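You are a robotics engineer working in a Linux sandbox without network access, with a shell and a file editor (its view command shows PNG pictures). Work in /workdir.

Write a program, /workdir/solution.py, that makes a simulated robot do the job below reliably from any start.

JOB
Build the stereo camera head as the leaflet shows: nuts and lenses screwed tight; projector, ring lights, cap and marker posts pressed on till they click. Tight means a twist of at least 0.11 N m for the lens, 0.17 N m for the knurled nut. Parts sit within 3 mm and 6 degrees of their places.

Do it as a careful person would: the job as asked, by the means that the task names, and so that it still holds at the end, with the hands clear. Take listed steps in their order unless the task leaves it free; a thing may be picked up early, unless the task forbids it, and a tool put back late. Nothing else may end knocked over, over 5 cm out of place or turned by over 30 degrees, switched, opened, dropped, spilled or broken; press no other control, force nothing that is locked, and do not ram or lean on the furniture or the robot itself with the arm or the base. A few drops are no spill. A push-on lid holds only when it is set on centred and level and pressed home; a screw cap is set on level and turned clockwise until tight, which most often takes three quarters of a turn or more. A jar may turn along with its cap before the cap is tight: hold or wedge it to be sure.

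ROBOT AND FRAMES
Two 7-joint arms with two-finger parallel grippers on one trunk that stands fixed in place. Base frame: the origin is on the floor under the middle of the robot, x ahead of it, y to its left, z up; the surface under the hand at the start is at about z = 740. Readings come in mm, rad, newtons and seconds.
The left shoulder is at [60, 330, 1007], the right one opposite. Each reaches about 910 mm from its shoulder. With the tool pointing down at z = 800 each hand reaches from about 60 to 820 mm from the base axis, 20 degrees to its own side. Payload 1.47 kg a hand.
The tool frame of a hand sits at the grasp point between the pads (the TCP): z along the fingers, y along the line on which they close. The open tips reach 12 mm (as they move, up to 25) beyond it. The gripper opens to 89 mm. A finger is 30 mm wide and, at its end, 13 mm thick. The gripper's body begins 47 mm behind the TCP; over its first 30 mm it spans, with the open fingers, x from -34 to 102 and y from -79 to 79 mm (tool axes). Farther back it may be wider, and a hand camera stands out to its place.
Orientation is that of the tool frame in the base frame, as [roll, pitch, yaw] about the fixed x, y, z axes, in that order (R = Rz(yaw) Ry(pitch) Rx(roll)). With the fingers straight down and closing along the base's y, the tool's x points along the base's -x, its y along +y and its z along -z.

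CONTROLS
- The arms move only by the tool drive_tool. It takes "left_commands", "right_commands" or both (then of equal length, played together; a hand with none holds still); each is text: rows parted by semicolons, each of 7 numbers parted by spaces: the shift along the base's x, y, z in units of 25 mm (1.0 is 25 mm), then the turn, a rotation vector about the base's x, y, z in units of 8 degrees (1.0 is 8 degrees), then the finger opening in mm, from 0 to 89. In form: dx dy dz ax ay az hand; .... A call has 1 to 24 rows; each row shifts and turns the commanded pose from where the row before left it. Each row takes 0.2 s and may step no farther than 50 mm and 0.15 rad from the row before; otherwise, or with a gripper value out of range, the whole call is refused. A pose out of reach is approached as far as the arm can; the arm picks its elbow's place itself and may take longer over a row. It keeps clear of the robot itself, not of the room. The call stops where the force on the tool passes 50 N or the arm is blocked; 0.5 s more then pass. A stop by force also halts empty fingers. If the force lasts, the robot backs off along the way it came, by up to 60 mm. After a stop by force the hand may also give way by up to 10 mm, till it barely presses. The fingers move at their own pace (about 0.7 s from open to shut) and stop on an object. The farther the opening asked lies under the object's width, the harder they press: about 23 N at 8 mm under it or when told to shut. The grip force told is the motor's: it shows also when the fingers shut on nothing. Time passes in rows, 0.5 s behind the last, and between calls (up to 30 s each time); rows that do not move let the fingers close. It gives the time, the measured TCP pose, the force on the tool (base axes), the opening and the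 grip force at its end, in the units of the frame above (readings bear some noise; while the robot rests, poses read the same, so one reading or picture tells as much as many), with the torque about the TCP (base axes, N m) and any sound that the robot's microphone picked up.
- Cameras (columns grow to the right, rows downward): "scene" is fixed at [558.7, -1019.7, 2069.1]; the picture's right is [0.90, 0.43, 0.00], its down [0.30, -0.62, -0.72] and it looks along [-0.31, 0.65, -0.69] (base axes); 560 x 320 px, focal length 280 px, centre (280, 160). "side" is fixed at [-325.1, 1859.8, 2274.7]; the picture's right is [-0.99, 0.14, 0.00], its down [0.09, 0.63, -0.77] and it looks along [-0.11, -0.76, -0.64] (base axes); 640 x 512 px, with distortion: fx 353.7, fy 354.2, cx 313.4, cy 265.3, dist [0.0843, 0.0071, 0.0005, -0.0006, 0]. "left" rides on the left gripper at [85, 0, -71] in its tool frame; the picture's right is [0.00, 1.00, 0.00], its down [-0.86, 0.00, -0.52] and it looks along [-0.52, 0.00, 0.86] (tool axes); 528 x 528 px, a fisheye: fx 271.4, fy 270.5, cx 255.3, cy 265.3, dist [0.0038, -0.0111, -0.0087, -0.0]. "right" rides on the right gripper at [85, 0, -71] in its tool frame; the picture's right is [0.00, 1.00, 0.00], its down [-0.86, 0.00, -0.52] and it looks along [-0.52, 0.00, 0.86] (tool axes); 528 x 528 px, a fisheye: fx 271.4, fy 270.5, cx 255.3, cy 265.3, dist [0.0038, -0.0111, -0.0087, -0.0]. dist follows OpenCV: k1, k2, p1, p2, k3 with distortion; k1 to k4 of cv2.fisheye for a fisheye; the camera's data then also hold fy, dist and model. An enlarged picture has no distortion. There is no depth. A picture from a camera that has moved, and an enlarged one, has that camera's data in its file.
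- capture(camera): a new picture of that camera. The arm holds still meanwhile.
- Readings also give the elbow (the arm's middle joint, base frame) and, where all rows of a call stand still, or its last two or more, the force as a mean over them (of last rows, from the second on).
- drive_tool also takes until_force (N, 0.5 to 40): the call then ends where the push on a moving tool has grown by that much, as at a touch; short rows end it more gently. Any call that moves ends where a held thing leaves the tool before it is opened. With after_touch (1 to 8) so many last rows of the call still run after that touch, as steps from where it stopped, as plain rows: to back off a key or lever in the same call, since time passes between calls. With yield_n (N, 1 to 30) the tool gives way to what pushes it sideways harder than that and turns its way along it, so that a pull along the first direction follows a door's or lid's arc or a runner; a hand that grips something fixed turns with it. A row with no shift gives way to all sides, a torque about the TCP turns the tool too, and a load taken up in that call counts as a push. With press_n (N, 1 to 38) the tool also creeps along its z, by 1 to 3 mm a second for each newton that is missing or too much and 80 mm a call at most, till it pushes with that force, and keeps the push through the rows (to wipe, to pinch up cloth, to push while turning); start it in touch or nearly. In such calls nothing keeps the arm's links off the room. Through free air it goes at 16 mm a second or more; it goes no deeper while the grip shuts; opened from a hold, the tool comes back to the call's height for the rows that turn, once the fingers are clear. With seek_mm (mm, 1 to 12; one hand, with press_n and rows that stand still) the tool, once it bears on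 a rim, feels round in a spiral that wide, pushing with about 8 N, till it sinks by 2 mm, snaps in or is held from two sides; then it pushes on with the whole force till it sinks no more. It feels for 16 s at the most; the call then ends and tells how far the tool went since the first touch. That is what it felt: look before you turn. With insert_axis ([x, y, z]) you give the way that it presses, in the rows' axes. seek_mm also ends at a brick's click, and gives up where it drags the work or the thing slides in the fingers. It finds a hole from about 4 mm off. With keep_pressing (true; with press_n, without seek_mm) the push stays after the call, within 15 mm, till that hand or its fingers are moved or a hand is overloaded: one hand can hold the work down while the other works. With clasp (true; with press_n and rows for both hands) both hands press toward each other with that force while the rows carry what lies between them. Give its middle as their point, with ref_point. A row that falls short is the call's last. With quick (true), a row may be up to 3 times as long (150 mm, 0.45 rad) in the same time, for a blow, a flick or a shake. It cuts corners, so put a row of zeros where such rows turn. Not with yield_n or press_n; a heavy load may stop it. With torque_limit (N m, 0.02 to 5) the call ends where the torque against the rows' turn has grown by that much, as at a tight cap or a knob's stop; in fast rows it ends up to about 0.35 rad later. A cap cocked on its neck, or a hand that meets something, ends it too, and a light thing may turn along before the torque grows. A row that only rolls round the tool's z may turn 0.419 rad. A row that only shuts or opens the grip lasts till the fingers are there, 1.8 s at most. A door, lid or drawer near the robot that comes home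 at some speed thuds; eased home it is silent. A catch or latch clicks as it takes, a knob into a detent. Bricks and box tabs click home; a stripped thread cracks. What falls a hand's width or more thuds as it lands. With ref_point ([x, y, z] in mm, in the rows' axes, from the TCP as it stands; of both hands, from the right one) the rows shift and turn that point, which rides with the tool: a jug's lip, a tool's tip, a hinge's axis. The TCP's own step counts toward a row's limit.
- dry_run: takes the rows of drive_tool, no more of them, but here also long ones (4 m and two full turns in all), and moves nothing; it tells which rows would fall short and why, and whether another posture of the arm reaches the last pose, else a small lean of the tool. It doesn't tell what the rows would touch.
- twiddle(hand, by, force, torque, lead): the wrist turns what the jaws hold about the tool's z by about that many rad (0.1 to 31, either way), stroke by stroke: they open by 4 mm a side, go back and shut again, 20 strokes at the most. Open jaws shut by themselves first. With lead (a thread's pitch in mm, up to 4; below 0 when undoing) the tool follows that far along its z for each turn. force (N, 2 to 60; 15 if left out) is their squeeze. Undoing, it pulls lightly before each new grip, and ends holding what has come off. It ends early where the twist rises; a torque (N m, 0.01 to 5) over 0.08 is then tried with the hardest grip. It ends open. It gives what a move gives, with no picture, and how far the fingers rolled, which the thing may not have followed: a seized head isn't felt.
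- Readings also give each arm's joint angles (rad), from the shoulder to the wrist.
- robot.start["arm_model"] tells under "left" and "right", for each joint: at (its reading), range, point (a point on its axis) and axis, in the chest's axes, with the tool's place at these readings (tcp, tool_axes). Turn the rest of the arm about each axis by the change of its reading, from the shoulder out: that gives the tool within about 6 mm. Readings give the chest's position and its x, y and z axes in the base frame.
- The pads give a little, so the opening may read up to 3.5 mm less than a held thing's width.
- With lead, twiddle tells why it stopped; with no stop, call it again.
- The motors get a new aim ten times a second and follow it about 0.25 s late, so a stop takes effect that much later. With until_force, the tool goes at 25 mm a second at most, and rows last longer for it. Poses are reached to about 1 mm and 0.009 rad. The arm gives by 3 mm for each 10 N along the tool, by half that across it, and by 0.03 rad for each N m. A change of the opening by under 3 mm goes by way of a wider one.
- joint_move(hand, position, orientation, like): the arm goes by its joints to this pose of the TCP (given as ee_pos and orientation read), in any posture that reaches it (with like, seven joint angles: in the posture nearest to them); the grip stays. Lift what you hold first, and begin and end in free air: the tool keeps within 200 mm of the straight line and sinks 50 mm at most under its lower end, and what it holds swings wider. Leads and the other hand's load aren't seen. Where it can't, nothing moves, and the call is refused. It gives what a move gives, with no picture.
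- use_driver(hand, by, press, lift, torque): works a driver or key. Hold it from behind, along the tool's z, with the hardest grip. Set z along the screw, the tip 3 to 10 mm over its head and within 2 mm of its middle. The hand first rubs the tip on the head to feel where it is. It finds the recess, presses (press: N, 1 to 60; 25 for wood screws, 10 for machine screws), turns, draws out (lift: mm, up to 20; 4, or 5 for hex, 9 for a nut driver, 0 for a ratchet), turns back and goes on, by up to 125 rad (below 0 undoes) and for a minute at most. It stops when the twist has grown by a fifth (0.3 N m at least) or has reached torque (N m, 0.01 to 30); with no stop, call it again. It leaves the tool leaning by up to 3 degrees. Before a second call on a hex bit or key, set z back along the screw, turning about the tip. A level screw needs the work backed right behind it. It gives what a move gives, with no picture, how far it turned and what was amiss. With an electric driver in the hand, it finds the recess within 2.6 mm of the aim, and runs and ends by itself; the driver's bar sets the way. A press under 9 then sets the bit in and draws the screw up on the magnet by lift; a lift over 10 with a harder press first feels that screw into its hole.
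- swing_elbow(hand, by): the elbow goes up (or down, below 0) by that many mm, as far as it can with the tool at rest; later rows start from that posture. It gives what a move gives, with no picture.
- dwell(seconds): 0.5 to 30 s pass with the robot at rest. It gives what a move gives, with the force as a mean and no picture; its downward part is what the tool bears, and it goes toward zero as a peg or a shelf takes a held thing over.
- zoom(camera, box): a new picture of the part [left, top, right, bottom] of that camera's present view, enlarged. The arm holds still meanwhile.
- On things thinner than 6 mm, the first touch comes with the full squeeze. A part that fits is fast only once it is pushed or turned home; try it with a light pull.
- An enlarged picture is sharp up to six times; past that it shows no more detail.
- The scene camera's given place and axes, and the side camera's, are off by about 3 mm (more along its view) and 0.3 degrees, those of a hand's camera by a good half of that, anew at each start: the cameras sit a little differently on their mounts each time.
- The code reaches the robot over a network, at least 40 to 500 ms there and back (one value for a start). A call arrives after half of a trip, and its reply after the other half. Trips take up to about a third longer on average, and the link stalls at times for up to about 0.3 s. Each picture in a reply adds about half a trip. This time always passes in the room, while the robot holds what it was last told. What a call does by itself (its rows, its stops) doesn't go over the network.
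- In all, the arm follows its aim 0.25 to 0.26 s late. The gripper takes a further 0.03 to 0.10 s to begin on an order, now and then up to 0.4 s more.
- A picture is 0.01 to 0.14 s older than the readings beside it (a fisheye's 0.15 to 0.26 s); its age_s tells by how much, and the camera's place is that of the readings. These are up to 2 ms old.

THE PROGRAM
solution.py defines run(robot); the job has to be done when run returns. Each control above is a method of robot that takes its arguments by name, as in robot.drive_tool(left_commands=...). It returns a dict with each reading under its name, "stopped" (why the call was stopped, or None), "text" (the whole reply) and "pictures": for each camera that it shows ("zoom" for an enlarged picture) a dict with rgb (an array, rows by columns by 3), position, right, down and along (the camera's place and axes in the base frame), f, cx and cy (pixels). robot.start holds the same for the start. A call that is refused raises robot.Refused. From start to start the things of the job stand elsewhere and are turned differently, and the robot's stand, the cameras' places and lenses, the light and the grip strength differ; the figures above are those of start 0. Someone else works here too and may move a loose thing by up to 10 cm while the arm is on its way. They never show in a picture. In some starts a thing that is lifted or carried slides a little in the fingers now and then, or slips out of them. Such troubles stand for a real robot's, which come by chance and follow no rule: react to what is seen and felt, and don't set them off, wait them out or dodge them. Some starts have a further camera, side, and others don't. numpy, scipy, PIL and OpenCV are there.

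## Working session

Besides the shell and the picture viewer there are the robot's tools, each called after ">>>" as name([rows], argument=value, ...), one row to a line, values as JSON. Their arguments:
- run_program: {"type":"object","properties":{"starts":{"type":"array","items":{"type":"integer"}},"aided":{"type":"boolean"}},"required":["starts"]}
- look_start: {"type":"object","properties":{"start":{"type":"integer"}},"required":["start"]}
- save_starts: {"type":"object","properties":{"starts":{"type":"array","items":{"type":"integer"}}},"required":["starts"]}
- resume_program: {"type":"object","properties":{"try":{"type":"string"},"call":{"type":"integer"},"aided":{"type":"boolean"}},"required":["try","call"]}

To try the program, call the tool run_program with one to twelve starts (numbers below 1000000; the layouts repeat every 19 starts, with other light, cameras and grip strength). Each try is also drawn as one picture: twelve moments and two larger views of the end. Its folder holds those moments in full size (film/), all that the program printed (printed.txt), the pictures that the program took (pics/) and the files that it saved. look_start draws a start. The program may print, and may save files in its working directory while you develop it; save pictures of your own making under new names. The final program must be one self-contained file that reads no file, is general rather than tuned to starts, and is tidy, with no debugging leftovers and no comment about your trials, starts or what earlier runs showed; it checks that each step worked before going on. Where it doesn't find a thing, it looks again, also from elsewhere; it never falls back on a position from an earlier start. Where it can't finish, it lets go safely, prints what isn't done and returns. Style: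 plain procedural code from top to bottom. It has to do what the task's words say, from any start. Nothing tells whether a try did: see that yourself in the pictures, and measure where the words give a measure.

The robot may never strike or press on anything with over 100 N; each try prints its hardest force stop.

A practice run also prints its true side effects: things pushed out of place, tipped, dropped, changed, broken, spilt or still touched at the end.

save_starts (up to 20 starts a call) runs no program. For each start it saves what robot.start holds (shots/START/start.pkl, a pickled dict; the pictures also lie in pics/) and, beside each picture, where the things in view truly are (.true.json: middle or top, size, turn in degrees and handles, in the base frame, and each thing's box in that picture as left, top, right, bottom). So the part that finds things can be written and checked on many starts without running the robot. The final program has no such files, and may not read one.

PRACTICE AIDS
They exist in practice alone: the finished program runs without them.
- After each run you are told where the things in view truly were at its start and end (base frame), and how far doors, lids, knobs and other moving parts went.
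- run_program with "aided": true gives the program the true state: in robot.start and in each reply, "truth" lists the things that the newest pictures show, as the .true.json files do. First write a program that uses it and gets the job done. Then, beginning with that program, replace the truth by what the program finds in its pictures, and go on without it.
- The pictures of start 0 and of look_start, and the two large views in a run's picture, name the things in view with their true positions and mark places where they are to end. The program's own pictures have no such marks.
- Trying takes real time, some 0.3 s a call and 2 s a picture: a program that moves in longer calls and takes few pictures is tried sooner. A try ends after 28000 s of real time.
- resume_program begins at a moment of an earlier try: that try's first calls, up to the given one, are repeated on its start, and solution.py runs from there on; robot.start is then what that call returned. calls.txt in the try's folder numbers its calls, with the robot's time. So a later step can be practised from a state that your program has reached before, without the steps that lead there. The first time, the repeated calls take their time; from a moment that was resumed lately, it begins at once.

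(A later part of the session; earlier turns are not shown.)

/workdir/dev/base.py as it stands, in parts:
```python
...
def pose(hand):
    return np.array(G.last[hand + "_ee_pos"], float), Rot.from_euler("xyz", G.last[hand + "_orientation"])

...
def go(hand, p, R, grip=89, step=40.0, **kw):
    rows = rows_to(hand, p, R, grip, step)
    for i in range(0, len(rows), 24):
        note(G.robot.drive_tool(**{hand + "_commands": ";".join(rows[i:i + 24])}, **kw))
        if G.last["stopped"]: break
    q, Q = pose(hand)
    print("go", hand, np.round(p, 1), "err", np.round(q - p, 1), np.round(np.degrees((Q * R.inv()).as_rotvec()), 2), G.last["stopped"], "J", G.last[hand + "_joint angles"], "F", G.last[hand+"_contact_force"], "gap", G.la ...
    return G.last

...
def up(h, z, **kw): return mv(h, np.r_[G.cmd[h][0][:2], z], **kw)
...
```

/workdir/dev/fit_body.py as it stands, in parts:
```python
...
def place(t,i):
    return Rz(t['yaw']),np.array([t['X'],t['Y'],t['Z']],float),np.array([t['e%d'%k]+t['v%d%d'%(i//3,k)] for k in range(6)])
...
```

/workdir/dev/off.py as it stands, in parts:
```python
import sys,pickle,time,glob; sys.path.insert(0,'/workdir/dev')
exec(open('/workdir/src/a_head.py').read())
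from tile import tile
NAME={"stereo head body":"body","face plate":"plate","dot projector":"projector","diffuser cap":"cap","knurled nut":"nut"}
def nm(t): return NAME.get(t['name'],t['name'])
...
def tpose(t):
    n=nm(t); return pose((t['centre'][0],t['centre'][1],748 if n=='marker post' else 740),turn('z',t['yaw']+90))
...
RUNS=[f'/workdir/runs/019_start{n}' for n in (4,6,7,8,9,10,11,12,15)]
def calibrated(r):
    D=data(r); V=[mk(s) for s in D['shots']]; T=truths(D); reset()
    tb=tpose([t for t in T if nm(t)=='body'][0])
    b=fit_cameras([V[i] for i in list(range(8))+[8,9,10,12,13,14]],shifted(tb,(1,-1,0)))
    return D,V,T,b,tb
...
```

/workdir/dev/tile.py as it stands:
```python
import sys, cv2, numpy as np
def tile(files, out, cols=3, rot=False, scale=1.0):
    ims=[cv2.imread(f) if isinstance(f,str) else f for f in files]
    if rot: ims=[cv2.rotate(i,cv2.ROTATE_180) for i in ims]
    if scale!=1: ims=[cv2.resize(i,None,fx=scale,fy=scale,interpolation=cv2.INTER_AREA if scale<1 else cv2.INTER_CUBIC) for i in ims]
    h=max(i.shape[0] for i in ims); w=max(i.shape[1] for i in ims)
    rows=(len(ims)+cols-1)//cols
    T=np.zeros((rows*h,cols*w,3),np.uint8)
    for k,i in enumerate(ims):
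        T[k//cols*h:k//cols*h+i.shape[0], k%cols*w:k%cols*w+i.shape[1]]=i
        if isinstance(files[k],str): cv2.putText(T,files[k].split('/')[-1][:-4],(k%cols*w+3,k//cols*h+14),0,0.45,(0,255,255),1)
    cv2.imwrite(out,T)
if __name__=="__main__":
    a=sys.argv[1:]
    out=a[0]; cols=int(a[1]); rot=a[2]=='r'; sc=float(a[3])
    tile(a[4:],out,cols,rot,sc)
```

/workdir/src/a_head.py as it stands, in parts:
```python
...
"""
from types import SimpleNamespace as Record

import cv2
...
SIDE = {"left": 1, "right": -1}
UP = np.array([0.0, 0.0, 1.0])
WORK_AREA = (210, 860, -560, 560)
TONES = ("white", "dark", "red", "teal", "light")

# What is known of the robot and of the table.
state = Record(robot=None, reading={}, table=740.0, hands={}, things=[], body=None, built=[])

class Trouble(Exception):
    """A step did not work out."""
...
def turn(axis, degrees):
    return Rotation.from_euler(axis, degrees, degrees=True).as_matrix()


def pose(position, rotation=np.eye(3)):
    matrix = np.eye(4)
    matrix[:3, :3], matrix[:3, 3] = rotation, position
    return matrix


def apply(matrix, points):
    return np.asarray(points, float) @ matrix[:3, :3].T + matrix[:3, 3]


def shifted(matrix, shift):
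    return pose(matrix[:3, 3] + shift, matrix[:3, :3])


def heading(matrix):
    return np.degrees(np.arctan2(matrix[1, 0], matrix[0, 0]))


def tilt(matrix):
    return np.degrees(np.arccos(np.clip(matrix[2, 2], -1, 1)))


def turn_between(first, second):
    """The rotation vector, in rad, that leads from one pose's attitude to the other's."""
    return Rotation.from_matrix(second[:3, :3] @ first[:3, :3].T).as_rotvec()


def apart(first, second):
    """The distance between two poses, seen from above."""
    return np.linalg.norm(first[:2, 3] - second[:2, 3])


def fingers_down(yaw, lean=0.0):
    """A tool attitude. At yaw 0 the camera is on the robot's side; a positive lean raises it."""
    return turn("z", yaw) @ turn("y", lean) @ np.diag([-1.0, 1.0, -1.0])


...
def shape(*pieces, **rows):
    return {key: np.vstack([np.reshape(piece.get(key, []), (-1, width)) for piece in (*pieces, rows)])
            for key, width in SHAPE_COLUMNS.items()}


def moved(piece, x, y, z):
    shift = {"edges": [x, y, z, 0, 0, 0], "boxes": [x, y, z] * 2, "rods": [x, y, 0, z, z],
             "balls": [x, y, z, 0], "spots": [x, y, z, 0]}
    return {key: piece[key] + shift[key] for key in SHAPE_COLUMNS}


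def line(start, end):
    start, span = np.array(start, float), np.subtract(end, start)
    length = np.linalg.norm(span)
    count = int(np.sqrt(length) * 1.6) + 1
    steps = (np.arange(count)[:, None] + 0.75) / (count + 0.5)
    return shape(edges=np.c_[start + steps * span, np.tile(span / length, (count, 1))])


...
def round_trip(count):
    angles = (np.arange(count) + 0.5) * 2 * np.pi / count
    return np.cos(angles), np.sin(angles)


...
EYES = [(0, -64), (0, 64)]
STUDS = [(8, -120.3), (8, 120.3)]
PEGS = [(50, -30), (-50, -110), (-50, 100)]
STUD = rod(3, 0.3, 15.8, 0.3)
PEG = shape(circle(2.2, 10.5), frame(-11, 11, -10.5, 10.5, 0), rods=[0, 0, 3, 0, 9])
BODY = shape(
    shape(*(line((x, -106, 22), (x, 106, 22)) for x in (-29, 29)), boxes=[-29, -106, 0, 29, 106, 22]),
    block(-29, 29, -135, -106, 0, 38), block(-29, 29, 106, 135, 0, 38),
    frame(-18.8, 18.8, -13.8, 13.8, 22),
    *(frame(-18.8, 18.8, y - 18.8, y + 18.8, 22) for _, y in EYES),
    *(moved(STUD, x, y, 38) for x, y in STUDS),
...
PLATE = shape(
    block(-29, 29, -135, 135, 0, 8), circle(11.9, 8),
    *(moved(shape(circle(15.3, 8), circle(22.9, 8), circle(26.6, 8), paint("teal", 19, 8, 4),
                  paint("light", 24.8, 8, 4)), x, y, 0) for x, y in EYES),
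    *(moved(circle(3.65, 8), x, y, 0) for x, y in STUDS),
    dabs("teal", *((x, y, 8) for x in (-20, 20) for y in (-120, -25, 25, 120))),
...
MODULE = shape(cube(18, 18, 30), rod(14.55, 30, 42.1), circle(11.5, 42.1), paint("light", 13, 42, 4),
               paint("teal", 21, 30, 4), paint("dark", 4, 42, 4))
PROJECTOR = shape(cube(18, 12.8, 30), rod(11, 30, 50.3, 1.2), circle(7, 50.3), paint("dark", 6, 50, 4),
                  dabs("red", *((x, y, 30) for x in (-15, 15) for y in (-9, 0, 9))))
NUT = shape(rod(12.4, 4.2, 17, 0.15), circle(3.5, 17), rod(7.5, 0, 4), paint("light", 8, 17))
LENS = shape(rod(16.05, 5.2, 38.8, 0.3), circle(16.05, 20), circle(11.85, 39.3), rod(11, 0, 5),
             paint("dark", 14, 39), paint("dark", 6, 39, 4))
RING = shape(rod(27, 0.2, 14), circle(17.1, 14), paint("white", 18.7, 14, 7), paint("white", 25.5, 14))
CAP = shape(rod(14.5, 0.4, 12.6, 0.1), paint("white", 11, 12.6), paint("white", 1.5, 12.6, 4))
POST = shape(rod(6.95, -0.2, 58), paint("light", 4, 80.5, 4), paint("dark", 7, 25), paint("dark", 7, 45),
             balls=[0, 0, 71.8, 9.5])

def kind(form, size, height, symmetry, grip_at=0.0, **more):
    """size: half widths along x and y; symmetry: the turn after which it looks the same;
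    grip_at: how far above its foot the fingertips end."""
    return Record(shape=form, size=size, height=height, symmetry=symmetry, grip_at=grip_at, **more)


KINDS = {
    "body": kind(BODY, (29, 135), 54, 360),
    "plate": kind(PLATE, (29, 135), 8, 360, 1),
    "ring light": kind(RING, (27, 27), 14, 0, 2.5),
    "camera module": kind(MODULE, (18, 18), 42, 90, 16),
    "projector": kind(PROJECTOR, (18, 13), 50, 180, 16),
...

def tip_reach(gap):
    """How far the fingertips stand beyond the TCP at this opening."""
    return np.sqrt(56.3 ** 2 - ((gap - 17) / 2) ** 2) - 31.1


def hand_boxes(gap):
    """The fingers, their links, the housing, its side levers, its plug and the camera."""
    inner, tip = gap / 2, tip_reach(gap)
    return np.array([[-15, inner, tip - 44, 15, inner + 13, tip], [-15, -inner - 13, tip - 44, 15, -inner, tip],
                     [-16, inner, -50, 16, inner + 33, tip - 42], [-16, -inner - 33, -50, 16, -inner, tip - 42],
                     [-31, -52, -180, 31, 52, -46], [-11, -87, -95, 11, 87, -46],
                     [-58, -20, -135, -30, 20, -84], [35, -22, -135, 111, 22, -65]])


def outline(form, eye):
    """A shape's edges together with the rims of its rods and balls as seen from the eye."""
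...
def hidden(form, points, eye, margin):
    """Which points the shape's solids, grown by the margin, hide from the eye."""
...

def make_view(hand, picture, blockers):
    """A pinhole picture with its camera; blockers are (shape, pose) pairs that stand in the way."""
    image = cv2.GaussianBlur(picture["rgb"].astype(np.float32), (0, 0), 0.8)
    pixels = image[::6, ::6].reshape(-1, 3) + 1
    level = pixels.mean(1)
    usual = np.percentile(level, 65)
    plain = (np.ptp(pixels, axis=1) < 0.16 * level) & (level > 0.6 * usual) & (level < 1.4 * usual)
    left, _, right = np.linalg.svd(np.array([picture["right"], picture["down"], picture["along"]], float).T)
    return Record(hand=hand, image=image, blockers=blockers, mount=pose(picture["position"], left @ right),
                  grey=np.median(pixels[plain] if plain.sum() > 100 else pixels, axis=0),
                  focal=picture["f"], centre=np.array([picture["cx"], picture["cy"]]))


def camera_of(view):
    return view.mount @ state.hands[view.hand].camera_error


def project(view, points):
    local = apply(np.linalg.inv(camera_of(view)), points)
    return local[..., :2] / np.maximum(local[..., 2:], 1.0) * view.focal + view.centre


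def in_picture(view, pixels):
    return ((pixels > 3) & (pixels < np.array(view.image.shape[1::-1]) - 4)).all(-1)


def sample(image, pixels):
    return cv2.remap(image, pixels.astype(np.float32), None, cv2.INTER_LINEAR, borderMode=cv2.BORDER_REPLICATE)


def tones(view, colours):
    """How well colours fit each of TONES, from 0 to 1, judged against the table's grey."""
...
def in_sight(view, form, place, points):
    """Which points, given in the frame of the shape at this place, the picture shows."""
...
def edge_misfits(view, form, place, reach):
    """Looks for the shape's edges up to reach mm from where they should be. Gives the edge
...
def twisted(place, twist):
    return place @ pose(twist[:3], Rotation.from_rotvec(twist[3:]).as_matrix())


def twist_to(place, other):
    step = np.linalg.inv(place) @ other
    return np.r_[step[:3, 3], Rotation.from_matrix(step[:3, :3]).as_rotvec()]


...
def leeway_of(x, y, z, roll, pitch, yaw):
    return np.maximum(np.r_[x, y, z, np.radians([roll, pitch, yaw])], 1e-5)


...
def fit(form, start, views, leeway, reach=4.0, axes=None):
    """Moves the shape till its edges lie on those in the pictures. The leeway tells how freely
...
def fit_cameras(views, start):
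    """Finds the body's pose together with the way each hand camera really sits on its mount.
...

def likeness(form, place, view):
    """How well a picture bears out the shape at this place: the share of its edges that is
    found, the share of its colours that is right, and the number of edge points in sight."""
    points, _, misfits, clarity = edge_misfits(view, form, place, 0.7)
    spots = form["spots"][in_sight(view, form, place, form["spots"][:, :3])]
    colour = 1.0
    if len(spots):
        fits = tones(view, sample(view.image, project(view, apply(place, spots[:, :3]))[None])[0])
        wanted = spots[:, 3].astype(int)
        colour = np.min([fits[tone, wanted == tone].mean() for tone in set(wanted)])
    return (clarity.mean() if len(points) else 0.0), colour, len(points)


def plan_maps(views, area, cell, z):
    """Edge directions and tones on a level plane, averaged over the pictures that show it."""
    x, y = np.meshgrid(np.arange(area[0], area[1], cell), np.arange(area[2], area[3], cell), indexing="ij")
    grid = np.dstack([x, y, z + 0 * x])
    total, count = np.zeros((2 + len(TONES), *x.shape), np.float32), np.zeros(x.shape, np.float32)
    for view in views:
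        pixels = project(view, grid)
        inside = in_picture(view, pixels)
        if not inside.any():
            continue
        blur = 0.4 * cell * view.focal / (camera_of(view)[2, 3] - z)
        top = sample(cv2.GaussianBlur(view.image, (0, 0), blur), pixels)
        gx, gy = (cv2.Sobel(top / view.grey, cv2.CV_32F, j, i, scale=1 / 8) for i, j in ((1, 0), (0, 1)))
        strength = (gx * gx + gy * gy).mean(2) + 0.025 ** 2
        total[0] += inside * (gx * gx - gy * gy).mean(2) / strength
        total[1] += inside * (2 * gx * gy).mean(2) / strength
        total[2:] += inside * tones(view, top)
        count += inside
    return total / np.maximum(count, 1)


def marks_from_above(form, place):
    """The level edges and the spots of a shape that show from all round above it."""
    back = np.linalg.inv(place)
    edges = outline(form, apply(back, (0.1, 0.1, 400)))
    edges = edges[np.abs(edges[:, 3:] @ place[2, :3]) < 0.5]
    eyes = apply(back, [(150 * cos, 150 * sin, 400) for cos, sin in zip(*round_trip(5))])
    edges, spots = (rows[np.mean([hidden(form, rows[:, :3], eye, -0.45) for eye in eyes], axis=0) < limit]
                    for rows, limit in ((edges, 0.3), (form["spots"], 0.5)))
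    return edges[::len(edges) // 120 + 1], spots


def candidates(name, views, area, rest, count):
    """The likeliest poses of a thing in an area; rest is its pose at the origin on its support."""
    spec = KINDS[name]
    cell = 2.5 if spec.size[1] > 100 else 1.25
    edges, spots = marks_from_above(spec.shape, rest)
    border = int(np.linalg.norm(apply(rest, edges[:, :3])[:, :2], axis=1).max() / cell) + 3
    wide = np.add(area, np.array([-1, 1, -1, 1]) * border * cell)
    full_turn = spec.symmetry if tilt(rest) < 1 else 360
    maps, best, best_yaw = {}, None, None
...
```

```bash
cd /workdir && python3 - <<'E'
s=open('src/a_head.py').read()
a=s.index("def likeness("); b=s.index("def plan_maps(")
s=s[:a]+'''def likeness(form, place, views):
    """The share of the shape's edges that the pictures show just where they should be."""
    found, looked_for = 0.0, 10.0
    for view in views:
        _, _, misfits, clarity = edge_misfits(view, form, place, 0.7)
        pixel = np.linalg.norm(place[:3, 3] - view.mount[:3, 3]) / view.focal
        found += (clarity / (1 + (misfits / max(0.4, 0.9 * pixel)) ** 4)).sum()
        looked_for += len(misfits)
    return found / looked_for


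def colour_match(form, place, views):
    """The share of right spots for that colour of the shape which fits the pictures worst."""
    marks = {}
    for view in views:
        spots = form["spots"][in_sight(view, form, place, form["spots"][:, :3])]
        if len(spots):
            fits = tones(view, sample(view.image, project(view, apply(place, spots[:, :3]))[None])[0])
            for tone, row in zip(spots[:, 3].astype(int), fits.T):
                marks.setdefault(tone, []).append(row[tone])
    return min((np.mean(row) for row in marks.values()), default=0.0)


'''+s[b:]
open('src/a_head.py','w').write(s)
E
cat > dev/t11.py <<'E'
exec(open('/workdir/dev/off.py').read())
import multiprocessing as mp
def job(r):
    D,V,T,b,tb=calibrated(r); V=V[:8]; out=[]
    for n in KINDS:
        K=KINDS[n]; t0=time.time()
        for p,sc in candidates(n,V,WORK_AREA,pose((0,0,8 if n=='marker post' else 0)),7 if n not in('body','plate') else 3):
            near=[v for v in V if in_picture(v,project(v,p[:3,3]))]
            if not near: continue
            each=[]
            for v in near:
                f=fit(K.shape,p,[v],leeway_of(3,3,.5,.01,.01,5 if K.symmetry else .01),3.5); each.append((likeness(K.shape,f,[v]),colour_match(K.shape,f,[v])))
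            f=fit(K.shape,p,near,leeway_of(3,3,.5,.01,.01,5 if K.symmetry else .01),3.5)
            d=min(apart(f,tpose(t)) for t in T if nm(t)==n); o=min((apart(f,tpose(t)),nm(t)) for t in T)
            out.append((r[-3:],n,d,sc,likeness(K.shape,f,near),colour_match(K.shape,f,near),*np.mean(each,0),len(near),o,f[:2,3]))
    return out
with mp.Pool(2) as P: O=sum(P.map(job,RUNS),[])
pickle.dump(O,open('/workdir/dev/det.pkl','wb'))
for n in KINDS:
    A=np.array([o[2:8] for o in O if o[1]==n and o[2]<5]); print(n,len(A),'true max d',A[:,0].max().round(1),'min',A[:,1:].min(0),'prod',(A[:,2]*A[:,3]).min().round(2),(A[:,4]*A[:,5]).min().round(2))
    for o in sorted([o for o in O if o[1]==n and o[2]>=5],key=lambda o:-o[6]*o[7])[:4]: print('     false',o[0],np.array(o[3:8]),o[8],round(o[9][0]),o[9][1],o[10].round())
E
export OMP_NUM_THREADS=1 OPENBLAS_NUM_THREADS=1; time python3 dev/t11.py; grep -h -B1 -A1 "REACH" runs/019_start5/printed.txt | head -5
```

```text
body 9 true max d 1.2 min [0.67 0.81 1.   0.81 1.  ] prod 0.81 0.81
     false t12 [0.28 0.48 1.   0.49 1.  ] 4 70 body [546. 110.]
     false t15 [0.28 0.46 1.   0.47 1.  ] 4 69 body [545. 109.]
     false rt9 [0.31 0.46 1.   0.46 1.  ] 4 69 body [545. 109.]
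     false t11 [0.28 0.47 0.96 0.47 0.97] 4 70 body [495. 110.]
plate 9 true max d 1.8 min [0.74 0.87 0.99 0.86 0.96] prod 0.87 0.83
     false rt4 [0.2  0.47 0.61 0.46 0.6 ] 5 82 camera module [558. 217.]
     false t11 [0.19 0.42 0.6  0.44 0.61] 3 93 ring light [671. 155.]
     false t10 [0.19 0.42 0.58 0.41 0.6 ] 4 122 ring light [555. 191.]
     false rt7 [0.29 0.46 0.52 0.46 0.51] 4 69 cap [ 620. -130.]
ring light 18 true max d 1.7 min [0.9  0.7  0.92 0.68 1.  ] prod 0.69 0.68
     false rt7 [0.26 0.34 0.89 0.33 0.89] 2 121 ring light [803. 244.]
     false rt9 [0.21 0.28 1.   0.27 1.  ] 2 130 camera module [845. 266.]
     false t10 [0.23 0.27 1.   0.27 1.  ] 2 259 ring light [ 766. -249.]
     false rt4 [0.22 0.31 0.84 0.3  0.83] 2 93 ring light [751. 232.]
camera module 18 true max d 2.8 min [0.51 0.59 0.55 0.69 0.56] prod 0.44 0.47
     false rt6 [0.14 0.32 0.59 0.33 0.55] 2 156 plate [764. -66.]
     false rt4 [0.13 0.38 0.52 0.39 0.46] 2 169 cap [757. -60.]
     false t11 [0.14 0.3  0.57 0.32 0.56] 2 136 plate [781. -49.]
     false rt7 [0.16 0.32 0.55 0.32 0.54] 2 156 plate [ 785. -106.]
projector 9 true max d 2.0 min [0.4  0.71 1.   0.65 0.5 ] prod 0.71 0.35
     false rt4 [0.06 0.35 0.5  0.35 0.5 ] 1 19 projector [370. 352.]
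     false t10 [0.09 0.19 0.5  0.2  0.43] 2 22 projector [ 317. -116.]
     false rt9 [0.1  0.17 0.48 0.17 0.5 ] 2 21 projector [402. 227.]
     false t15 [0.09 0.17 0.5  0.16 0.5 ] 2 22 projector [ 424. -137.]
lens 18 true max d 2.1 min [0.65 0.66 1.   0.65 0.75] prod 0.66 0.49
     false t12 [0.57 0.39 0.78 0.41 0.85] 3 4 camera module [ 424. -249.]
     false t11 [0.59 0.43 0.82 0.43 0.82] 1 2 camera module [678. 367.]
     false t12 [0.6  0.33 0.92 0.35 0.89] 2 1 projector [408. 242.]
     false rt4 [0.58 0.41 0.77 0.39 0.78] 2 2 camera module [554. 297.]
marker post 27 true max d 1.2 min [0.49 0.7  0.75 0.63 0.4 ] prod 0.54 0.25
     false rt7 [0.25 0.3  0.93 0.3  0.95] 2 4 lens [376. 429.]
     false t12 [0.23 0.29 0.83 0.29 0.83] 1 277 camera module [691. 545.]
     false rt7 [0.27 0.25 0.98 0.25 0.98] 1 217 cap [ 666. -400.]
     false rt6 [0.48 0.33 0.62 0.31 0.67] 3 80 plate [644. 134.]
cap 9 true max d 1.5 min [0.76 0.56 1.   0.37 0.5 ] prod 0.56 0.19
     false t11 [0.37 0.54 1.   0.5  1.  ] 2 178 camera module [820. 257.]
     false t12 [0.3  0.48 0.92 0.47 0.92] 2 130 plate [838. -86.]
     false rt6 [0.27 0.36 1.   0.34 1.  ] 2 170 camera module [ 750. -121.]
     false rt9 [0.51 0.34 1.   0.34 1.  ] 1 278 camera module [ 807. -514.]
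nut 18 true max d 2.1 min [0.86 0.57 1.   0.58 0.67] prod 0.57 0.45
     false t10 [0.46 0.61 0.81 0.6  0.89] 2 218 ring light [ 727. -217.]
     false t11 [0.39 0.57 0.91 0.54 0.92] 2 150 camera module [801. 278.]
     false rt4 [0.45 0.44 1.   0.44 1.  ] 2 74 lens [394. 191.]
     false rt7 [0.46 0.49 0.91 0.42 0.87] 5 94 projector [447. 188.]
REACH 12]
right_elbow: [-21.7, -367.2, 1293.1]
--
  File "solution.py", line 115, in mv
    if "out of reach" in G.last["text"]: print("REACH", G.last["text"][-200:]); raise SystemError
real	3m43.112s
user	6m24.526s
sys	0m15.687s
```

```bash
cd /workdir && grep -h -B22 "REACH" runs/019_start5/printed.txt | cut -c1-260 | tail -8; ls runs/019_start7 runs/019_start7/film | head -30; sed -n 1,12p runs/019_start7/calls.txt | cut -c1-200; ls v | head -50; grep -h "fall short\|out of reach" -r runs/*/printed.txt runs/*/calls.txt | cut -c1-400 | head -5
```

```text
  File "<frozen runpy>", line 88, in _run_code
  File "solution.py", line 296, in run
    mv(h,p,R=R,tag="",hold=1); zoom_at(h,B+[0,s*10,0],135,"calib")
    ~~^^^^^^^^^^^^^^^^^^^^^^^
  File "solution.py", line 115, in mv
    if "out of reach" in G.last["text"]: print("REACH", G.last["text"][-200:]); raise SystemError
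runs/019_start7:
calls.txt
data.pkl
film
film.png
pics
printed.txt
solution.py

runs/019_start7/film:
00_0s.png
01_18s.png
02_38s.png
03_51s.png
04_69s.png
05_87s.png
06_108s.png
07_132s.png
08_158s.png
09_177s.png
10_208s.png
11_240s.png
1 2.4 s drive_tool
2 4.3 s drive_tool
3 4.7 s zoom
4 5.2 s zoom
5 5.7 s zoom
6 6.2 s zoom
7 9.5 s drive_tool
8 12.5 s drive_tool
9 12.8 s zoom
10 13.3 s zoom
11 13.8 s zoom
12 14.3 s zoom
a.png
b.png
cap.png
lens.png
module.png
nut.png
plate.png
post.png
proj.png
ring.png
{'stopped': None, 'text': 'right hand would fall short: row 1 (row 1: the arm is stretched; short by 40.0 mm and 0.0 rad; no clear posture reaches the last pose from here; it does with the tool turned by [0.262, -0.454, 0.0] rad about the base axes)', 'right hand would fall short': 'row 1 (row 1: the arm is stretched; short by 40.0 mm and 0.0 rad; no clear posture reaches the last pose from here; 
124 mv l [674.   50.6 866.7] F[0.5, 0.0, -0.2] T[0.04, -0.01, -0.02] gap 76.3/0.1 J7 -1.129 {'left hand out of reach, approached as far as the arm can': 'row 11 (row 11: the arm is stretched; short by 20.0 mm and 0.035 rad)'}
125 mv l [676.5  52.7 856.7] F[-0.3, 0.3, 0.5] T[-0.03, -0.01, 0.01] gap 76.1/0.1 J7 -1.129 {'left hand out of reach, approached as far as the arm can': 'row 1 (row 1: the arm is stretched; short by 29.0 mm and 0.0 rad)'}
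180 lift l [727.1  18.4 789.1] F[0.2, 0.4, 0.3] T[0.04, 0.02, -0.01] gap 0.0/18.0 J7 -1.236 {'stopped': 'stopped in row 3 (left hand): the held thing left the tool; the commanded pose is now the measured one', 'left hand out of reach, approached as far as the arm can': 'row 2 (row 2: the arm is stretched; short by 31.0 mm and 0.0 rad)'}
217 roll 5.60 l [604.4 112.2 817.8] F[0.4, 1.5, 3.0] T[0.02, 0.03, -0.03] gap 0.1/17.8 J7 -3.063 {'left hand out of reach, approached as far as the arm can': 'row 10 (row 10: joint 7 at its end (1 is at the shoulder); short by 0.0 mm and 0.052 rad)'}
```

```bash
cd /workdir && python3 - <<'E'
s=open('src/a_head.py').read()
s=s.replace('''from types import SimpleNamespace as Record
''','''from functools import lru_cache
from itertools import product
from types import SimpleNamespace as Record
''')
s=s.replace('''state = Record(robot=None, reading={}, table=740.0, hands={}, things=[], body=None, built=[])''',
'''state = Record(robot=None, reading={}, clicked=False, table=740.0, hands={},
               body=None, built=[], things=[], fixtures=[])''')
a=s.index("def kind("); b=s.index("def tip_reach(")
s=s[:a]+'''RACK = shape(boxes=[-18, -26, -8, 18, 26, 0], rods=[0, 0, 3, 0, 10])


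def kind(form, size, symmetry, hold=None, seat=0.0, rim=0.0, base=None, pitch=0.0, torque=0.0, clicks=False):
    """size: half widths and height; symmetry: the turn after which it looks the same, 0 if round;
    hold: the height at which it is gripped and how far the fingertips reach past that;
    seat and rim: the height of its foot over the table when it is home and when it first
    meets its base; base: what it goes onto, and at which height that stands."""
    return Record(shape=form, size=size, symmetry=symmetry, hold=hold, seat=seat, rim=rim, base=base,
                  pitch=pitch, torque=torque, clicks=clicks)


KINDS = {
    "body": kind(BODY, (29, 135, 54), 360),
    "face plate": kind(PLATE, (29, 135, 8), 360, (5, 3.8), 38, 58),
    "ring light": kind(RING, (27, 27, 14), 0, (9, 5.5), 46, 84.5, (LENS, 45.5), clicks=True),
    "camera module": kind(MODULE, (18, 18, 42), 90, (25, 7.5), 8, 22),
    "projector": kind(PROJECTOR, (18, 13, 50), 180, (25, 7.5), 8, 22, clicks=True),
    "lens": kind(LENS, (16, 16, 39), 0, (25, 10), 45.5, 50, (MODULE, 8), pitch=0.75, torque=0.17),
    "marker post": kind(POST, (9.5, 9.5, 81), 0, (71.8, 13), 8, 18.5, (PEG, 8), clicks=True),
    "cap": kind(CAP, (14.5, 14.5, 12.6), 0, (8, 5.5), 48.5, 58, (PROJECTOR, 8), clicks=True),
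    "nut": kind(NUT, (12.4, 12.4, 17), 0, (11, 6.3), 46, 54, (STUD, 38), pitch=1.0, torque=0.25),
}

# The leaflet's steps: each part with its place on the body.
STEPS = [("projector", (0, 0)), *(("camera module", eye) for eye in EYES), ("face plate", (0, 0)),
         *(("nut", stud) for stud in STUDS), *(("lens", eye) for eye in EYES), ("cap", (0, 0)),
         *(("ring light", eye) for eye in EYES), *(("marker post", peg) for peg in PEGS)]


'''+s[b:]
s=s.replace('''[-58, -20, -135, -30, 20, -84], [35, -22, -135, 111, 22, -65]])''','''[-58, -20, -135, -30, 20, -84], [35, -22, -135, 111, 22, -65], [-45, -45, -290, 45, 45, -140]])''')
s=s.replace('its side levers, its plug and the camera."""','its side levers, its plug, the camera and the wrist."""')
a=s.index("def plan_maps(")
s=s[:a]+'''def plan_maps(views, area, cell, z):
    """Edge directions and tones on a level plane, averaged over the pictures that show it."""
    x, y = np.meshgrid(np.arange(area[0], area[1], cell), np.arange(area[2], area[3], cell), indexing="ij")
    grid = np.dstack([x, y, z + 0 * x])
    total, count = np.zeros((2 + len(TONES), *x.shape), np.float32), np.zeros(x.shape, np.float32)
    for view in views:
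        rows, columns = np.nonzero(in_picture(view, project(view, grid[::8, ::8])))
        if len(rows) == 0:
            continue
        window = tuple(slice(max(8 * line.min() - 8, 0), 8 * line.max() + 8) for line in (rows, columns))
        pixels = project(view, grid[window])
        inside = in_picture(view, pixels)
        blur = 0.4 * cell * view.focal / (camera_of(view)[2, 3] - z)
        top = sample(cv2.GaussianBlur(view.image, (0, 0), blur), pixels)
        gx, gy = (cv2.Sobel(top / view.grey, cv2.CV_32F, j, i, scale=1 / 8) for i, j in ((1, 0), (0, 1)))
        xx, yy, xy = (np.einsum("ijk,ijk->ij", a, b) / 3 for a, b in ((gx, gx), (gy, gy), (gx, gy)))
        layers = np.concatenate([np.array([xx - yy, 2 * xy]) / (xx + yy + 0.025 ** 2), tones(view, top)])
        total[(slice(None), *window)] += inside * layers
        count[window] += inside
    return total / np.maximum(count, 1)


def marks_from_above(form, place):
    """The level edges and the spots of a shape that show from all round above it."""
    back = np.linalg.inv(place)
    edges = outline(form, apply(back, (0.1, 0.1, 400)))
    edges = edges[np.abs(edges[:, 3:] @ place[2, :3]) < 0.5]
    eyes = apply(back, [(150 * cos, 150 * sin, 400) for cos, sin in zip(*round_trip(5))])
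    edges, spots = (rows[np.mean([hidden(form, rows[:, :3], eye, -0.45) for eye in eyes], axis=0) < limit]
                    for rows, limit in ((edges, 0.3), (form["spots"], 0.5)))
    return edges[::len(edges) // 120 + 1], spots


def candidates(spec, search, rest, count):
    """The likeliest poses of a thing in the area of a search, each with a rough score;
    rest is the pose in which it would lie at the origin."""
    area = search.area
    cell, border = (2.5, 60) if spec.size[1] > 100 else (1.25, 36)
    edges, spots = marks_from_above(spec.shape, rest)
    upright = tilt(rest) < 1
    best = best_yaw = None

    def layers_at(point):
        key = cell, 2 * round(point[2] / 2)
        if key not in search.maps:
            wide = np.add(area, np.array([-1, 1, -1, 1]) * border * cell)
            search.maps[key] = plan_maps(search.views, wide, cell, state.table + key[1]).astype(np.float32)
        i, j = np.rint(point[:2] / cell).astype(int) + border
        return search.maps[key][:, i:i - 2 * border, j:j - 2 * border]

    for yaw in np.arange(0, max(spec.symmetry, 1) if upright else 360, 2.5 if cell > 2 else 7.5):
        place = pose((0, 0, 0), turn("z", yaw)) @ rest
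        score = 0
        for point, along in zip(apply(place, edges[:, :3]), edges[:, 3:] @ place[:3, :3].T):
            layers, (u, v) = layers_at(point), along[:2].astype(np.float32)
            score = score + (v * v - u * u) * layers[0] - 2 * u * v * layers[1]
        score = np.maximum(score / len(edges), 0)
        for tone in set(spots[:, 3].astype(int)):
            chosen = apply(place, spots[spots[:, 3] == tone, :3])
            score *= 0.15 + 0.85 * sum(layers_at(point)[2 + tone] for point in chosen) / len(chosen)
        if best is None:
            best, best_yaw = score, np.zeros(score.shape)
        best_yaw[score > best] = yaw
        best = np.maximum(best, score)
    result, near = [], int(spec.size[0] / cell)
    for _ in range(count):
        i, j = np.unravel_index(best.argmax(), best.shape)
        if best[i, j] < 0.12:
            break
        found = pose((area[0] + i * cell, area[2] + j * cell, state.table), turn("z", best_yaw[i, j]))
        result.append((found @ rest, best[i, j]))
        best[max(i - near, 0):i + near, max(j - near, 0):j + near] = 0
    return result
'''
s=s.replace('''def likeness(''','''def best_fit(form, starts, view, leeway, reach=3.0, axes=None):
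    """The best of the fits from several starts, with its likeness."""
    fits = [fit(form, start, [view], leeway, reach, axes) for start in starts]
    return max(((place, likeness(form, place, [view])) for place in fits), key=lambda pair: pair[1])


def likeness(''').replace('''def camera_of(view):''','''def screened(view, *blockers):
    return Record(**{**vars(view), "blockers": [*view.blockers, *blockers]})


def camera_of(view):''')
s=s.replace('''def heading(matrix):''','''def raised(matrix, height):
    return shifted(matrix, UP * height)


def heading(matrix):''')
open('src/a_head.py','w').write(s)
E
cat > src/b_head.py <<'E'


# ------------------------------------------------------------------ free room

def assembly():
    """The body with all that has been built onto it."""
    return shape(BODY, *(moved(KINDS[name].shape, *spot, KINDS[name].seat) for name, spot in state.built))


def seat_of(name, spot):
    return state.body @ pose((*spot, KINDS[name].seat))


def middle_of(name, place):
    return apply(place, (0, 0, KINDS[name].size[2] / 2))


def solid_corners(form):
    """For each solid of a shape, points that span it."""
    cos, sin = round_trip(16)
    for box in form["boxes"]:
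        yield list(product(*box.reshape(2, 3).T))
    rods = [*form["rods"], *((x, y, radius, z - radius, z + radius) for x, y, z, radius in form["balls"])]
    for x, y, radius, z0, z1 in rods:
        yield np.vstack([np.c_[x + radius * cos, y + radius * sin, z + 0 * cos] for z in (z0, z1)])


def map_cells(points):
    cells = np.rint((np.asarray(points)[..., :2] - MAP_CORNER) / MAP_CELL).astype(np.int32)
    return np.clip(cells, 0, np.array(MAP_SIZE) - 1)


def height_map(but=None, margin=0.0):
    """The height of all known things but one, each widened by the margin."""
    pieces = [(KINDS[thing.name].shape, thing.pose) for thing in state.things if thing is not but]
    pieces += [(assembly(), state.body), *state.fixtures]
    solids = [apply(place, corners) for form, place in pieces for corners in solid_corners(form)]
    heights = np.full(MAP_SIZE, state.table, np.float32)
    for corners in sorted(solids, key=lambda points: points[:, 2].max()):
        cv2.fillConvexPoly(heights, cv2.convexHull(map_cells(corners)[:, ::-1].astype(np.int32)),
                           corners[:, 2].max() + 1.5)
    width = 2 * round(margin / MAP_CELL) + 1
    return cv2.dilate(heights, cv2.getStructuringElement(cv2.MORPH_ELLIPSE, (width, width)))


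def height_at(heights, points):
    cells = map_cells(points)
    return heights[cells[..., 0], cells[..., 1]]


def room_under(points, place, heights):
    """How far these points of a frame could sink from this place before they met something."""
    world = apply(place, points)
    return (world[:, 2] - height_at(heights, world)).min()


def box_points(box, spacing):
    lines = [np.linspace(low, high, int((high - low) / spacing) + 2) for low, high in zip(box[:3], box[3:])]
    return np.array(list(product(*lines)))


@lru_cache(maxsize=None)
def hand_points(*gaps):
    """Points that fill the hand, with its fingers at each of these openings."""
    fingers = [box_points(box, 7) for gap in gaps for box in hand_boxes(gap)[:4]]
    return np.vstack(fingers + [box_points(box, 11) for box in hand_boxes(gaps[0])[4:]])


def part_points(name):
    x, y, height = KINDS[name].size
    return box_points((-x, -y, 0, x, y, height), 9)


def shoulder_of(hand):
    return np.add(state.reading["chest position"], (60, 330 * SIDE[hand], 0))


def spare_reach(hand, tool):
    """How much farther the arm could stretch with its tool in this pose."""
    x, y, z = apply(np.linalg.inv(tool), shoulder_of(hand))
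    return 645 - np.hypot(z + 247, np.hypot(x, y) - 76)


def yaw_of(tool):
    return np.degrees(np.arctan2(-tool[0, 1], tool[1, 1]))


def bearing(hand, tool):
    x, y, _ = apply(tool, (0, 0, -247)) - shoulder_of(hand)
    return np.degrees(np.arctan2(y, x))


def wrist_turn(hand, tool):
    """The turn of the wrist joint for this pose; its range runs from 10 to 370."""
    return (SIDE[hand] * (yaw_of(tool) - bearing(hand, tool)) - 10) % 360 + 10


# ------------------------------------------------------------------ moving and looking

def call(control, **arguments):
    reply = getattr(state.robot, control)(**arguments)
    state.reading.update(reply)
    state.clicked |= "snap" in str(reply.get("heard"))
    return reply


def tool_pose(hand):
    attitude = Rotation.from_euler("xyz", state.reading[hand + "_orientation"]).as_matrix()
    return pose(state.reading[hand + "_ee_pos"], attitude)


def gap_of(hand):
    return state.reading[hand + "_finger_gap"]


def row(shift, spin, opening):
    return " ".join(f"{value:.4f}" for value in (*np.divide(shift, 25), *np.degrees(spin) / 8, min(opening, 89)))


def play(hand, rows, goal, trust, **options):
    """Plays rows that lead to the goal, and notes where the hand is aimed afterwards: the
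    arm lands a little off, and trust tells how much of that will stay. Gives why it stopped."""
    arm = state.hands[hand]
    for first in range(0, len(rows), 24):
        reply = call("drive_tool", **{hand + "_commands": ";".join(rows[first:first + 24])}, **options)
        if reply["stopped"]:
            break
    if reply["stopped"] or "press_n" in options:
        trust = 1.0
    elif "out of reach" in reply["text"]:
        trust = 0.0
    arm.aim = twisted(goal, trust * twist_to(goal, tool_pose(hand)))
    if arm.load and (gap_of(hand) < 5 or "left the tool" in str(reply["stopped"])):
        name, arm.load = arm.load.thing.name, None
        raise Trouble(f"the {name} slipped out of the fingers")
    return reply["stopped"]


def drive(hand, *path, opening=None, stride=45.0, pause=0, **options):
    """Drives a hand through poses in straight lines. Gives why it stopped, if it did."""
    arm = state.hands[hand]
    arm.opening = arm.opening if opening is None else opening
    rows, last, length = [], arm.aim, 0.0
    for goal in path:
        shift, spin = goal[:3, 3] - last[:3, 3], turn_between(last, goal)
        count = int(max(np.linalg.norm(shift) / stride, np.linalg.norm(spin) / 0.14)) + 1
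        rows += [row(shift / count, spin / count, arm.opening)] * count
        last, length = goal, length + np.linalg.norm(shift) + 100 * np.linalg.norm(spin)
    rows += [row((0, 0, 0), (0, 0, 0), arm.opening)] * pause
    return play(hand, rows, last, 1.0 if length > 40 else 0.5, **options)


def set_fingers(hand, opening):
    drive(hand, opening=opening, pause=1)


def route(hand, start, goal):
    """Poses along the straight way, turning in the direction that the wrist allows."""
    swing = (SIDE[hand] * (wrist_turn(hand, goal) - wrist_turn(hand, start))
             + bearing(hand, goal) - bearing(hand, start))
    lean = turn_between(start, pose(goal[:3, 3], turn("z", -swing) @ goal[:3, :3]))
    shift = goal[:3, 3] - start[:3, 3]
    count = int(max(np.linalg.norm(shift) / 35, (np.radians(abs(swing)) + np.linalg.norm(lean)) / 0.135)) + 1
    return [pose(start[:3, 3] + share * shift,
                 turn("z", share * swing) @ Rotation.from_rotvec(share * lean).as_matrix() @ start[:3, :3])
            for share in np.linspace(0, 1, count + 1)]


def travel(hand, goal, opening=None):
    """Goes up, across and down to a pose, with the hand and its load clear of all things."""
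    arm = state.hands[hand]
    arm.parked = False
    path = route(hand, arm.aim, goal)
    if state.body is not None:
        points = hand_points(round(gap_of(hand)), round(arm.opening if opening is None else opening))
        if arm.load:
            points = np.vstack([points, apply(arm.load.hold, part_points(arm.load.thing.name))])
        heights = height_map(arm.load and arm.load.thing, 16)
        if apart(arm.aim, goal) > 30:
            heights = np.maximum(heights, state.table + 45)
        level = max(place[2, 3] + 10 - room_under(points, place, heights) for place in path)
        path = [raised(place, max(level - place[2, 3], 0)) for place in path]
    if path[0][2, 3] > arm.aim[2, 3] + 2 and drive(hand, path[0], stride=20):
        raise Trouble("the hand was stopped on its way up")
    ending = [path[-1], goal] if path[-1][2, 3] > goal[2, 3] + 2 else []
    if drive(hand, *path[1:], opening=opening) or ending and drive(hand, goal, stride=20):
        raise Trouble("the hand was stopped on its way")


def park(hand):
    side = SIDE[hand]
    if not state.hands[hand].parked:
        travel(hand, pose((380, 350 * side, state.table + 260), fingers_down(70 * side)))
        state.hands[hand].parked = True


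def make_way_for(hand):
    park("left" if hand == "right" else "right")


def settle(hand, goal, point=(0, 0, 0)):
    """Drives to a pose nearby, till a point of the tool is right over where it should be."""
    for _ in range(4):
        stopped = drive(hand, goal, stride=5, until_force=4)
        if stopped or np.linalg.norm((apply(tool_pose(hand), point) - apply(goal, point))[:2]) < 0.6:
            break


def zoom(hand, box):
    picture = call("zoom", camera=hand, box=[int(value) for value in np.clip(box, 0, 527)])["pictures"]["zoom"]
    return make_view(hand, picture, [(shape(boxes=hand_boxes(gap_of(hand))[:6]), tool_pose(hand))])


def look(hand, centre, radius):
    """An enlarged picture, from the hand's fisheye camera, of what lies round a point."""
    arm = state.hands[hand]
    x, y, z = local = apply(np.linalg.inv(tool_pose(hand) @ arm.mount), centre)
    angle = np.arctan2(np.hypot(x, y), z)
    bent = angle * (1 + np.dot(arm.lens["dist"][:4], angle ** np.array([2, 4, 6, 8])))
    pixel = np.array([x, y]) / (np.hypot(x, y) + 1e-9) * bent * arm.lens["f"] + (arm.lens["cx"], arm.lens["cy"])
    half = np.clip(arm.lens["f"] * np.arctan(radius / np.linalg.norm(local)), 25, 190)
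    pixel = np.clip(pixel, half, 527 - half)
    return zoom(hand, [*(pixel - half), *(pixel + half)])


def look_from(hand, centre, radius, yaw, distance, slant):
    """Looks at a point from this distance, on a ray that slants toward the fingers."""
    attitude = fingers_down(yaw)
    ray = np.array([-np.sin(np.radians(slant)), 0, np.cos(np.radians(slant))])
    goal = pose(centre - attitude @ (state.hands[hand].mount[:3, 3] + distance * ray), attitude)
    inward = (shoulder_of(hand) - goal[:3, 3]) * (1, 1, 0)
    while spare_reach(hand, goal) < 30 and np.linalg.norm(inward) > 300:
        goal = shifted(goal, 0.02 * inward)
        inward *= 0.98
    make_way_for(hand)
    travel(hand, goal, 89)
    return look(hand, centre, radius)


# ------------------------------------------------------------------ finding the things

def survey(offset):
    """Pictures of the whole table from high above."""
    views = []
    for x in (315, 575):
        for hand, side in SIDE.items():
            travel(hand, pose((x + offset, (205 + offset) * side, state.table + 380), fingers_down(10 * side)), 89)
        views += [zoom(hand, (left, 110, left + 203, 300)) for hand in SIDE for left in (75, 232)]
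    return views


def rests(name):
    """The poses in which a part may have come to lie after a fall."""
    x, y, height = KINDS[name].size
    result = [np.eye(4)]
    if name != "face plate" and height > x:
        result.append(pose((-height / 2, 0, x), turn("y", 90)))
        if x != y:
            result.append(pose((0, height / 2, y), turn("x", 90)))
    return result


def sightings(name, search, poses, count):
    """Where the pictures of a search show a thing of this kind, the likeliest first."""
    spec, result = KINDS[name], []
    for rest in poses:
        for guess, rough in candidates(spec, search, rest, count + 4):
            views = [view for view in search.views if in_picture(view, project(view, middle_of(name, guess)))]
            if views:
                place = fit(spec.shape, guess, views, leeway_of(3, 3, 0.3, 0, 0, 5), 3.5, np.eye(3))
                score = rough * likeness(spec.shape, place, views) * colour_match(spec.shape, place, views)
                result.append((score, place))
    return [place for score, place in sorted(result, key=lambda pair: -pair[0]) if score > 0.13]


def lacking(name):
    """How many parts of this kind are neither built in nor known on the table."""
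    return (sum(step[0] == name for step in STEPS[len(state.built):])
            - sum(thing.name == name for thing in state.things))


def note_parts(search, fallen):
    """Adds the lacking parts that a search shows to the known ones."""
    for name in KINDS:
        if not lacking(name):
            continue
        poses = rests(name) if fallen else [pose((0, 0, 8 * (name == "marker post")))]
        for place in sightings(name, search, poses, lacking(name)):
            on_rack = name == "marker post" and not fallen
            free = height_at(height_map(), middle_of(name, place)) < state.table + (21 if on_rack else 2)
            if lacking(name) and free:
                state.things.append(Record(name=name, pose=place, fast=False))
                if on_rack:
                    state.fixtures.append((RACK, pose(place[:3, 3], state.body[:3, :3])))


def find_body(search):
    """Takes the body's pose from a search, if it shows there."""
    spec = KINDS["body"]
    KINDS["body"] = kind(assembly(), spec.size, spec.symmetry)
    found = sightings("body", search, [np.eye(4)], 0)
    if found:
        state.body = found[0]
    return bool(found)


def calibrate(views):
    """Looks at the body from all sides with both hands to learn how their cameras sit."""
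    views = list(views)
    for hand, side in SIDE.items():
        for yaw, distance, slant in ((45, 230, 25), (135, 270, 5), (225, 230, 5)):
            centre = state.body[:3, 3] + (0, 30 * side, 22)
            views.append(look_from(hand, centre, 150, yaw * side, distance, slant))
    state.body = fit_cameras(views, state.body)
    state.body[2, 3] = state.table
    return views


def take_stock(needed, last_seen=None):
    """Finds the body and the loose parts anew, looking again from elsewhere for a needed one."""
    for offset in (0, 50, -40):
        search = Record(views=survey(offset), area=WORK_AREA, maps={})
        first_time = state.body is None
        if not find_body(search):
            continue
        state.things = []
        note_parts(search, fallen=False)
        if first_time:
            calibrate(search.views)
            state.things, state.fixtures, search.maps = [], [], {}
            note_parts(search, fallen=False)
        if lacking(needed) and last_seen is not None:
            look_round(last_seen)
        if lacking(needed):
            note_parts(search, fallen=True)
        if any(thing.name == needed for thing in state.things):
            return
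    raise Trouble(f"the {needed if state.body is not None else 'body'} is nowhere to be seen")


def look_round(point):
    """Searches closely, from three sides, round the point where a part was last."""
    hand = "left" if point[1] > 0 else "right"
    centre = np.array([point[0], point[1], state.table])
    views = [look_from(hand, centre, 170, yaw * SIDE[hand], 280, 10) for yaw in (30, 130, 230)]
    search = Record(views=views, area=np.repeat(centre[:2], 2) + (-150, 150, -150, 150), maps={})
    for fallen in (False, True):
        note_parts(search, fallen)


def measure_body(view):
    """The body slides easily, so it is measured again whenever it is about to be worked on."""
    form = assembly()
    place = fit(form, state.body, [view], leeway_of(10, 10, 0.5, 0.02, 0.02, 3), 6.0)
    if likeness(form, place, [view]) < 0.45:
        raise Trouble("the body is not where it was")
    state.body = pose(place[:3, 3], turn("z", heading(place)))


def measure_thing(hand, thing):
    spec = KINDS[thing.name]
    view = look(hand, middle_of(thing.name, thing.pose), 14 + max(spec.size[1], 0.55 * spec.size[2], 25))
    view = screened(view, (assembly(), state.body))
    place, score = best_fit(spec.shape, [thing.pose], view, leeway_of(5, 5, 0.4, 0.1, 0.1, 5), 5.0, np.eye(3))
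    if score < 0.55:
        raise Trouble(f"the {thing.name} is not where it was")
    thing.pose = place


# ------------------------------------------------------------------ choosing a grip

@lru_cache(maxsize=None)
def grips(name):
    """Ways to grip a part: the tool's pose in the part's frame, the width held, and a cost."""
    spec, result = KINDS[name], []
    height, depth = spec.hold
    offsets = (0, -20, 20, -40, 40) if spec.size[1] > 100 else (0, -7, 7)
    leans = (0, -7, 7, -14, 14, -22, 22, -30, 30, -38, 38, -46, 46, -54, 54, -62, 62)
    for yaw, lean, offset, share in product(range(0, 360, 90 if spec.symmetry else 15), leans, offsets, (1, 0.65, 0.3)):
        width = 2 * spec.size[0 if yaw % 180 else 1]
        if width < 75:
            attitude = fingers_down(yaw, lean)
            tool = pose(UP * height + attitude @ (offset, 0, share * depth - tip_reach(width)), attitude)
            result.append(Record(pose=tool, width=width, lean=lean, offset=offset,
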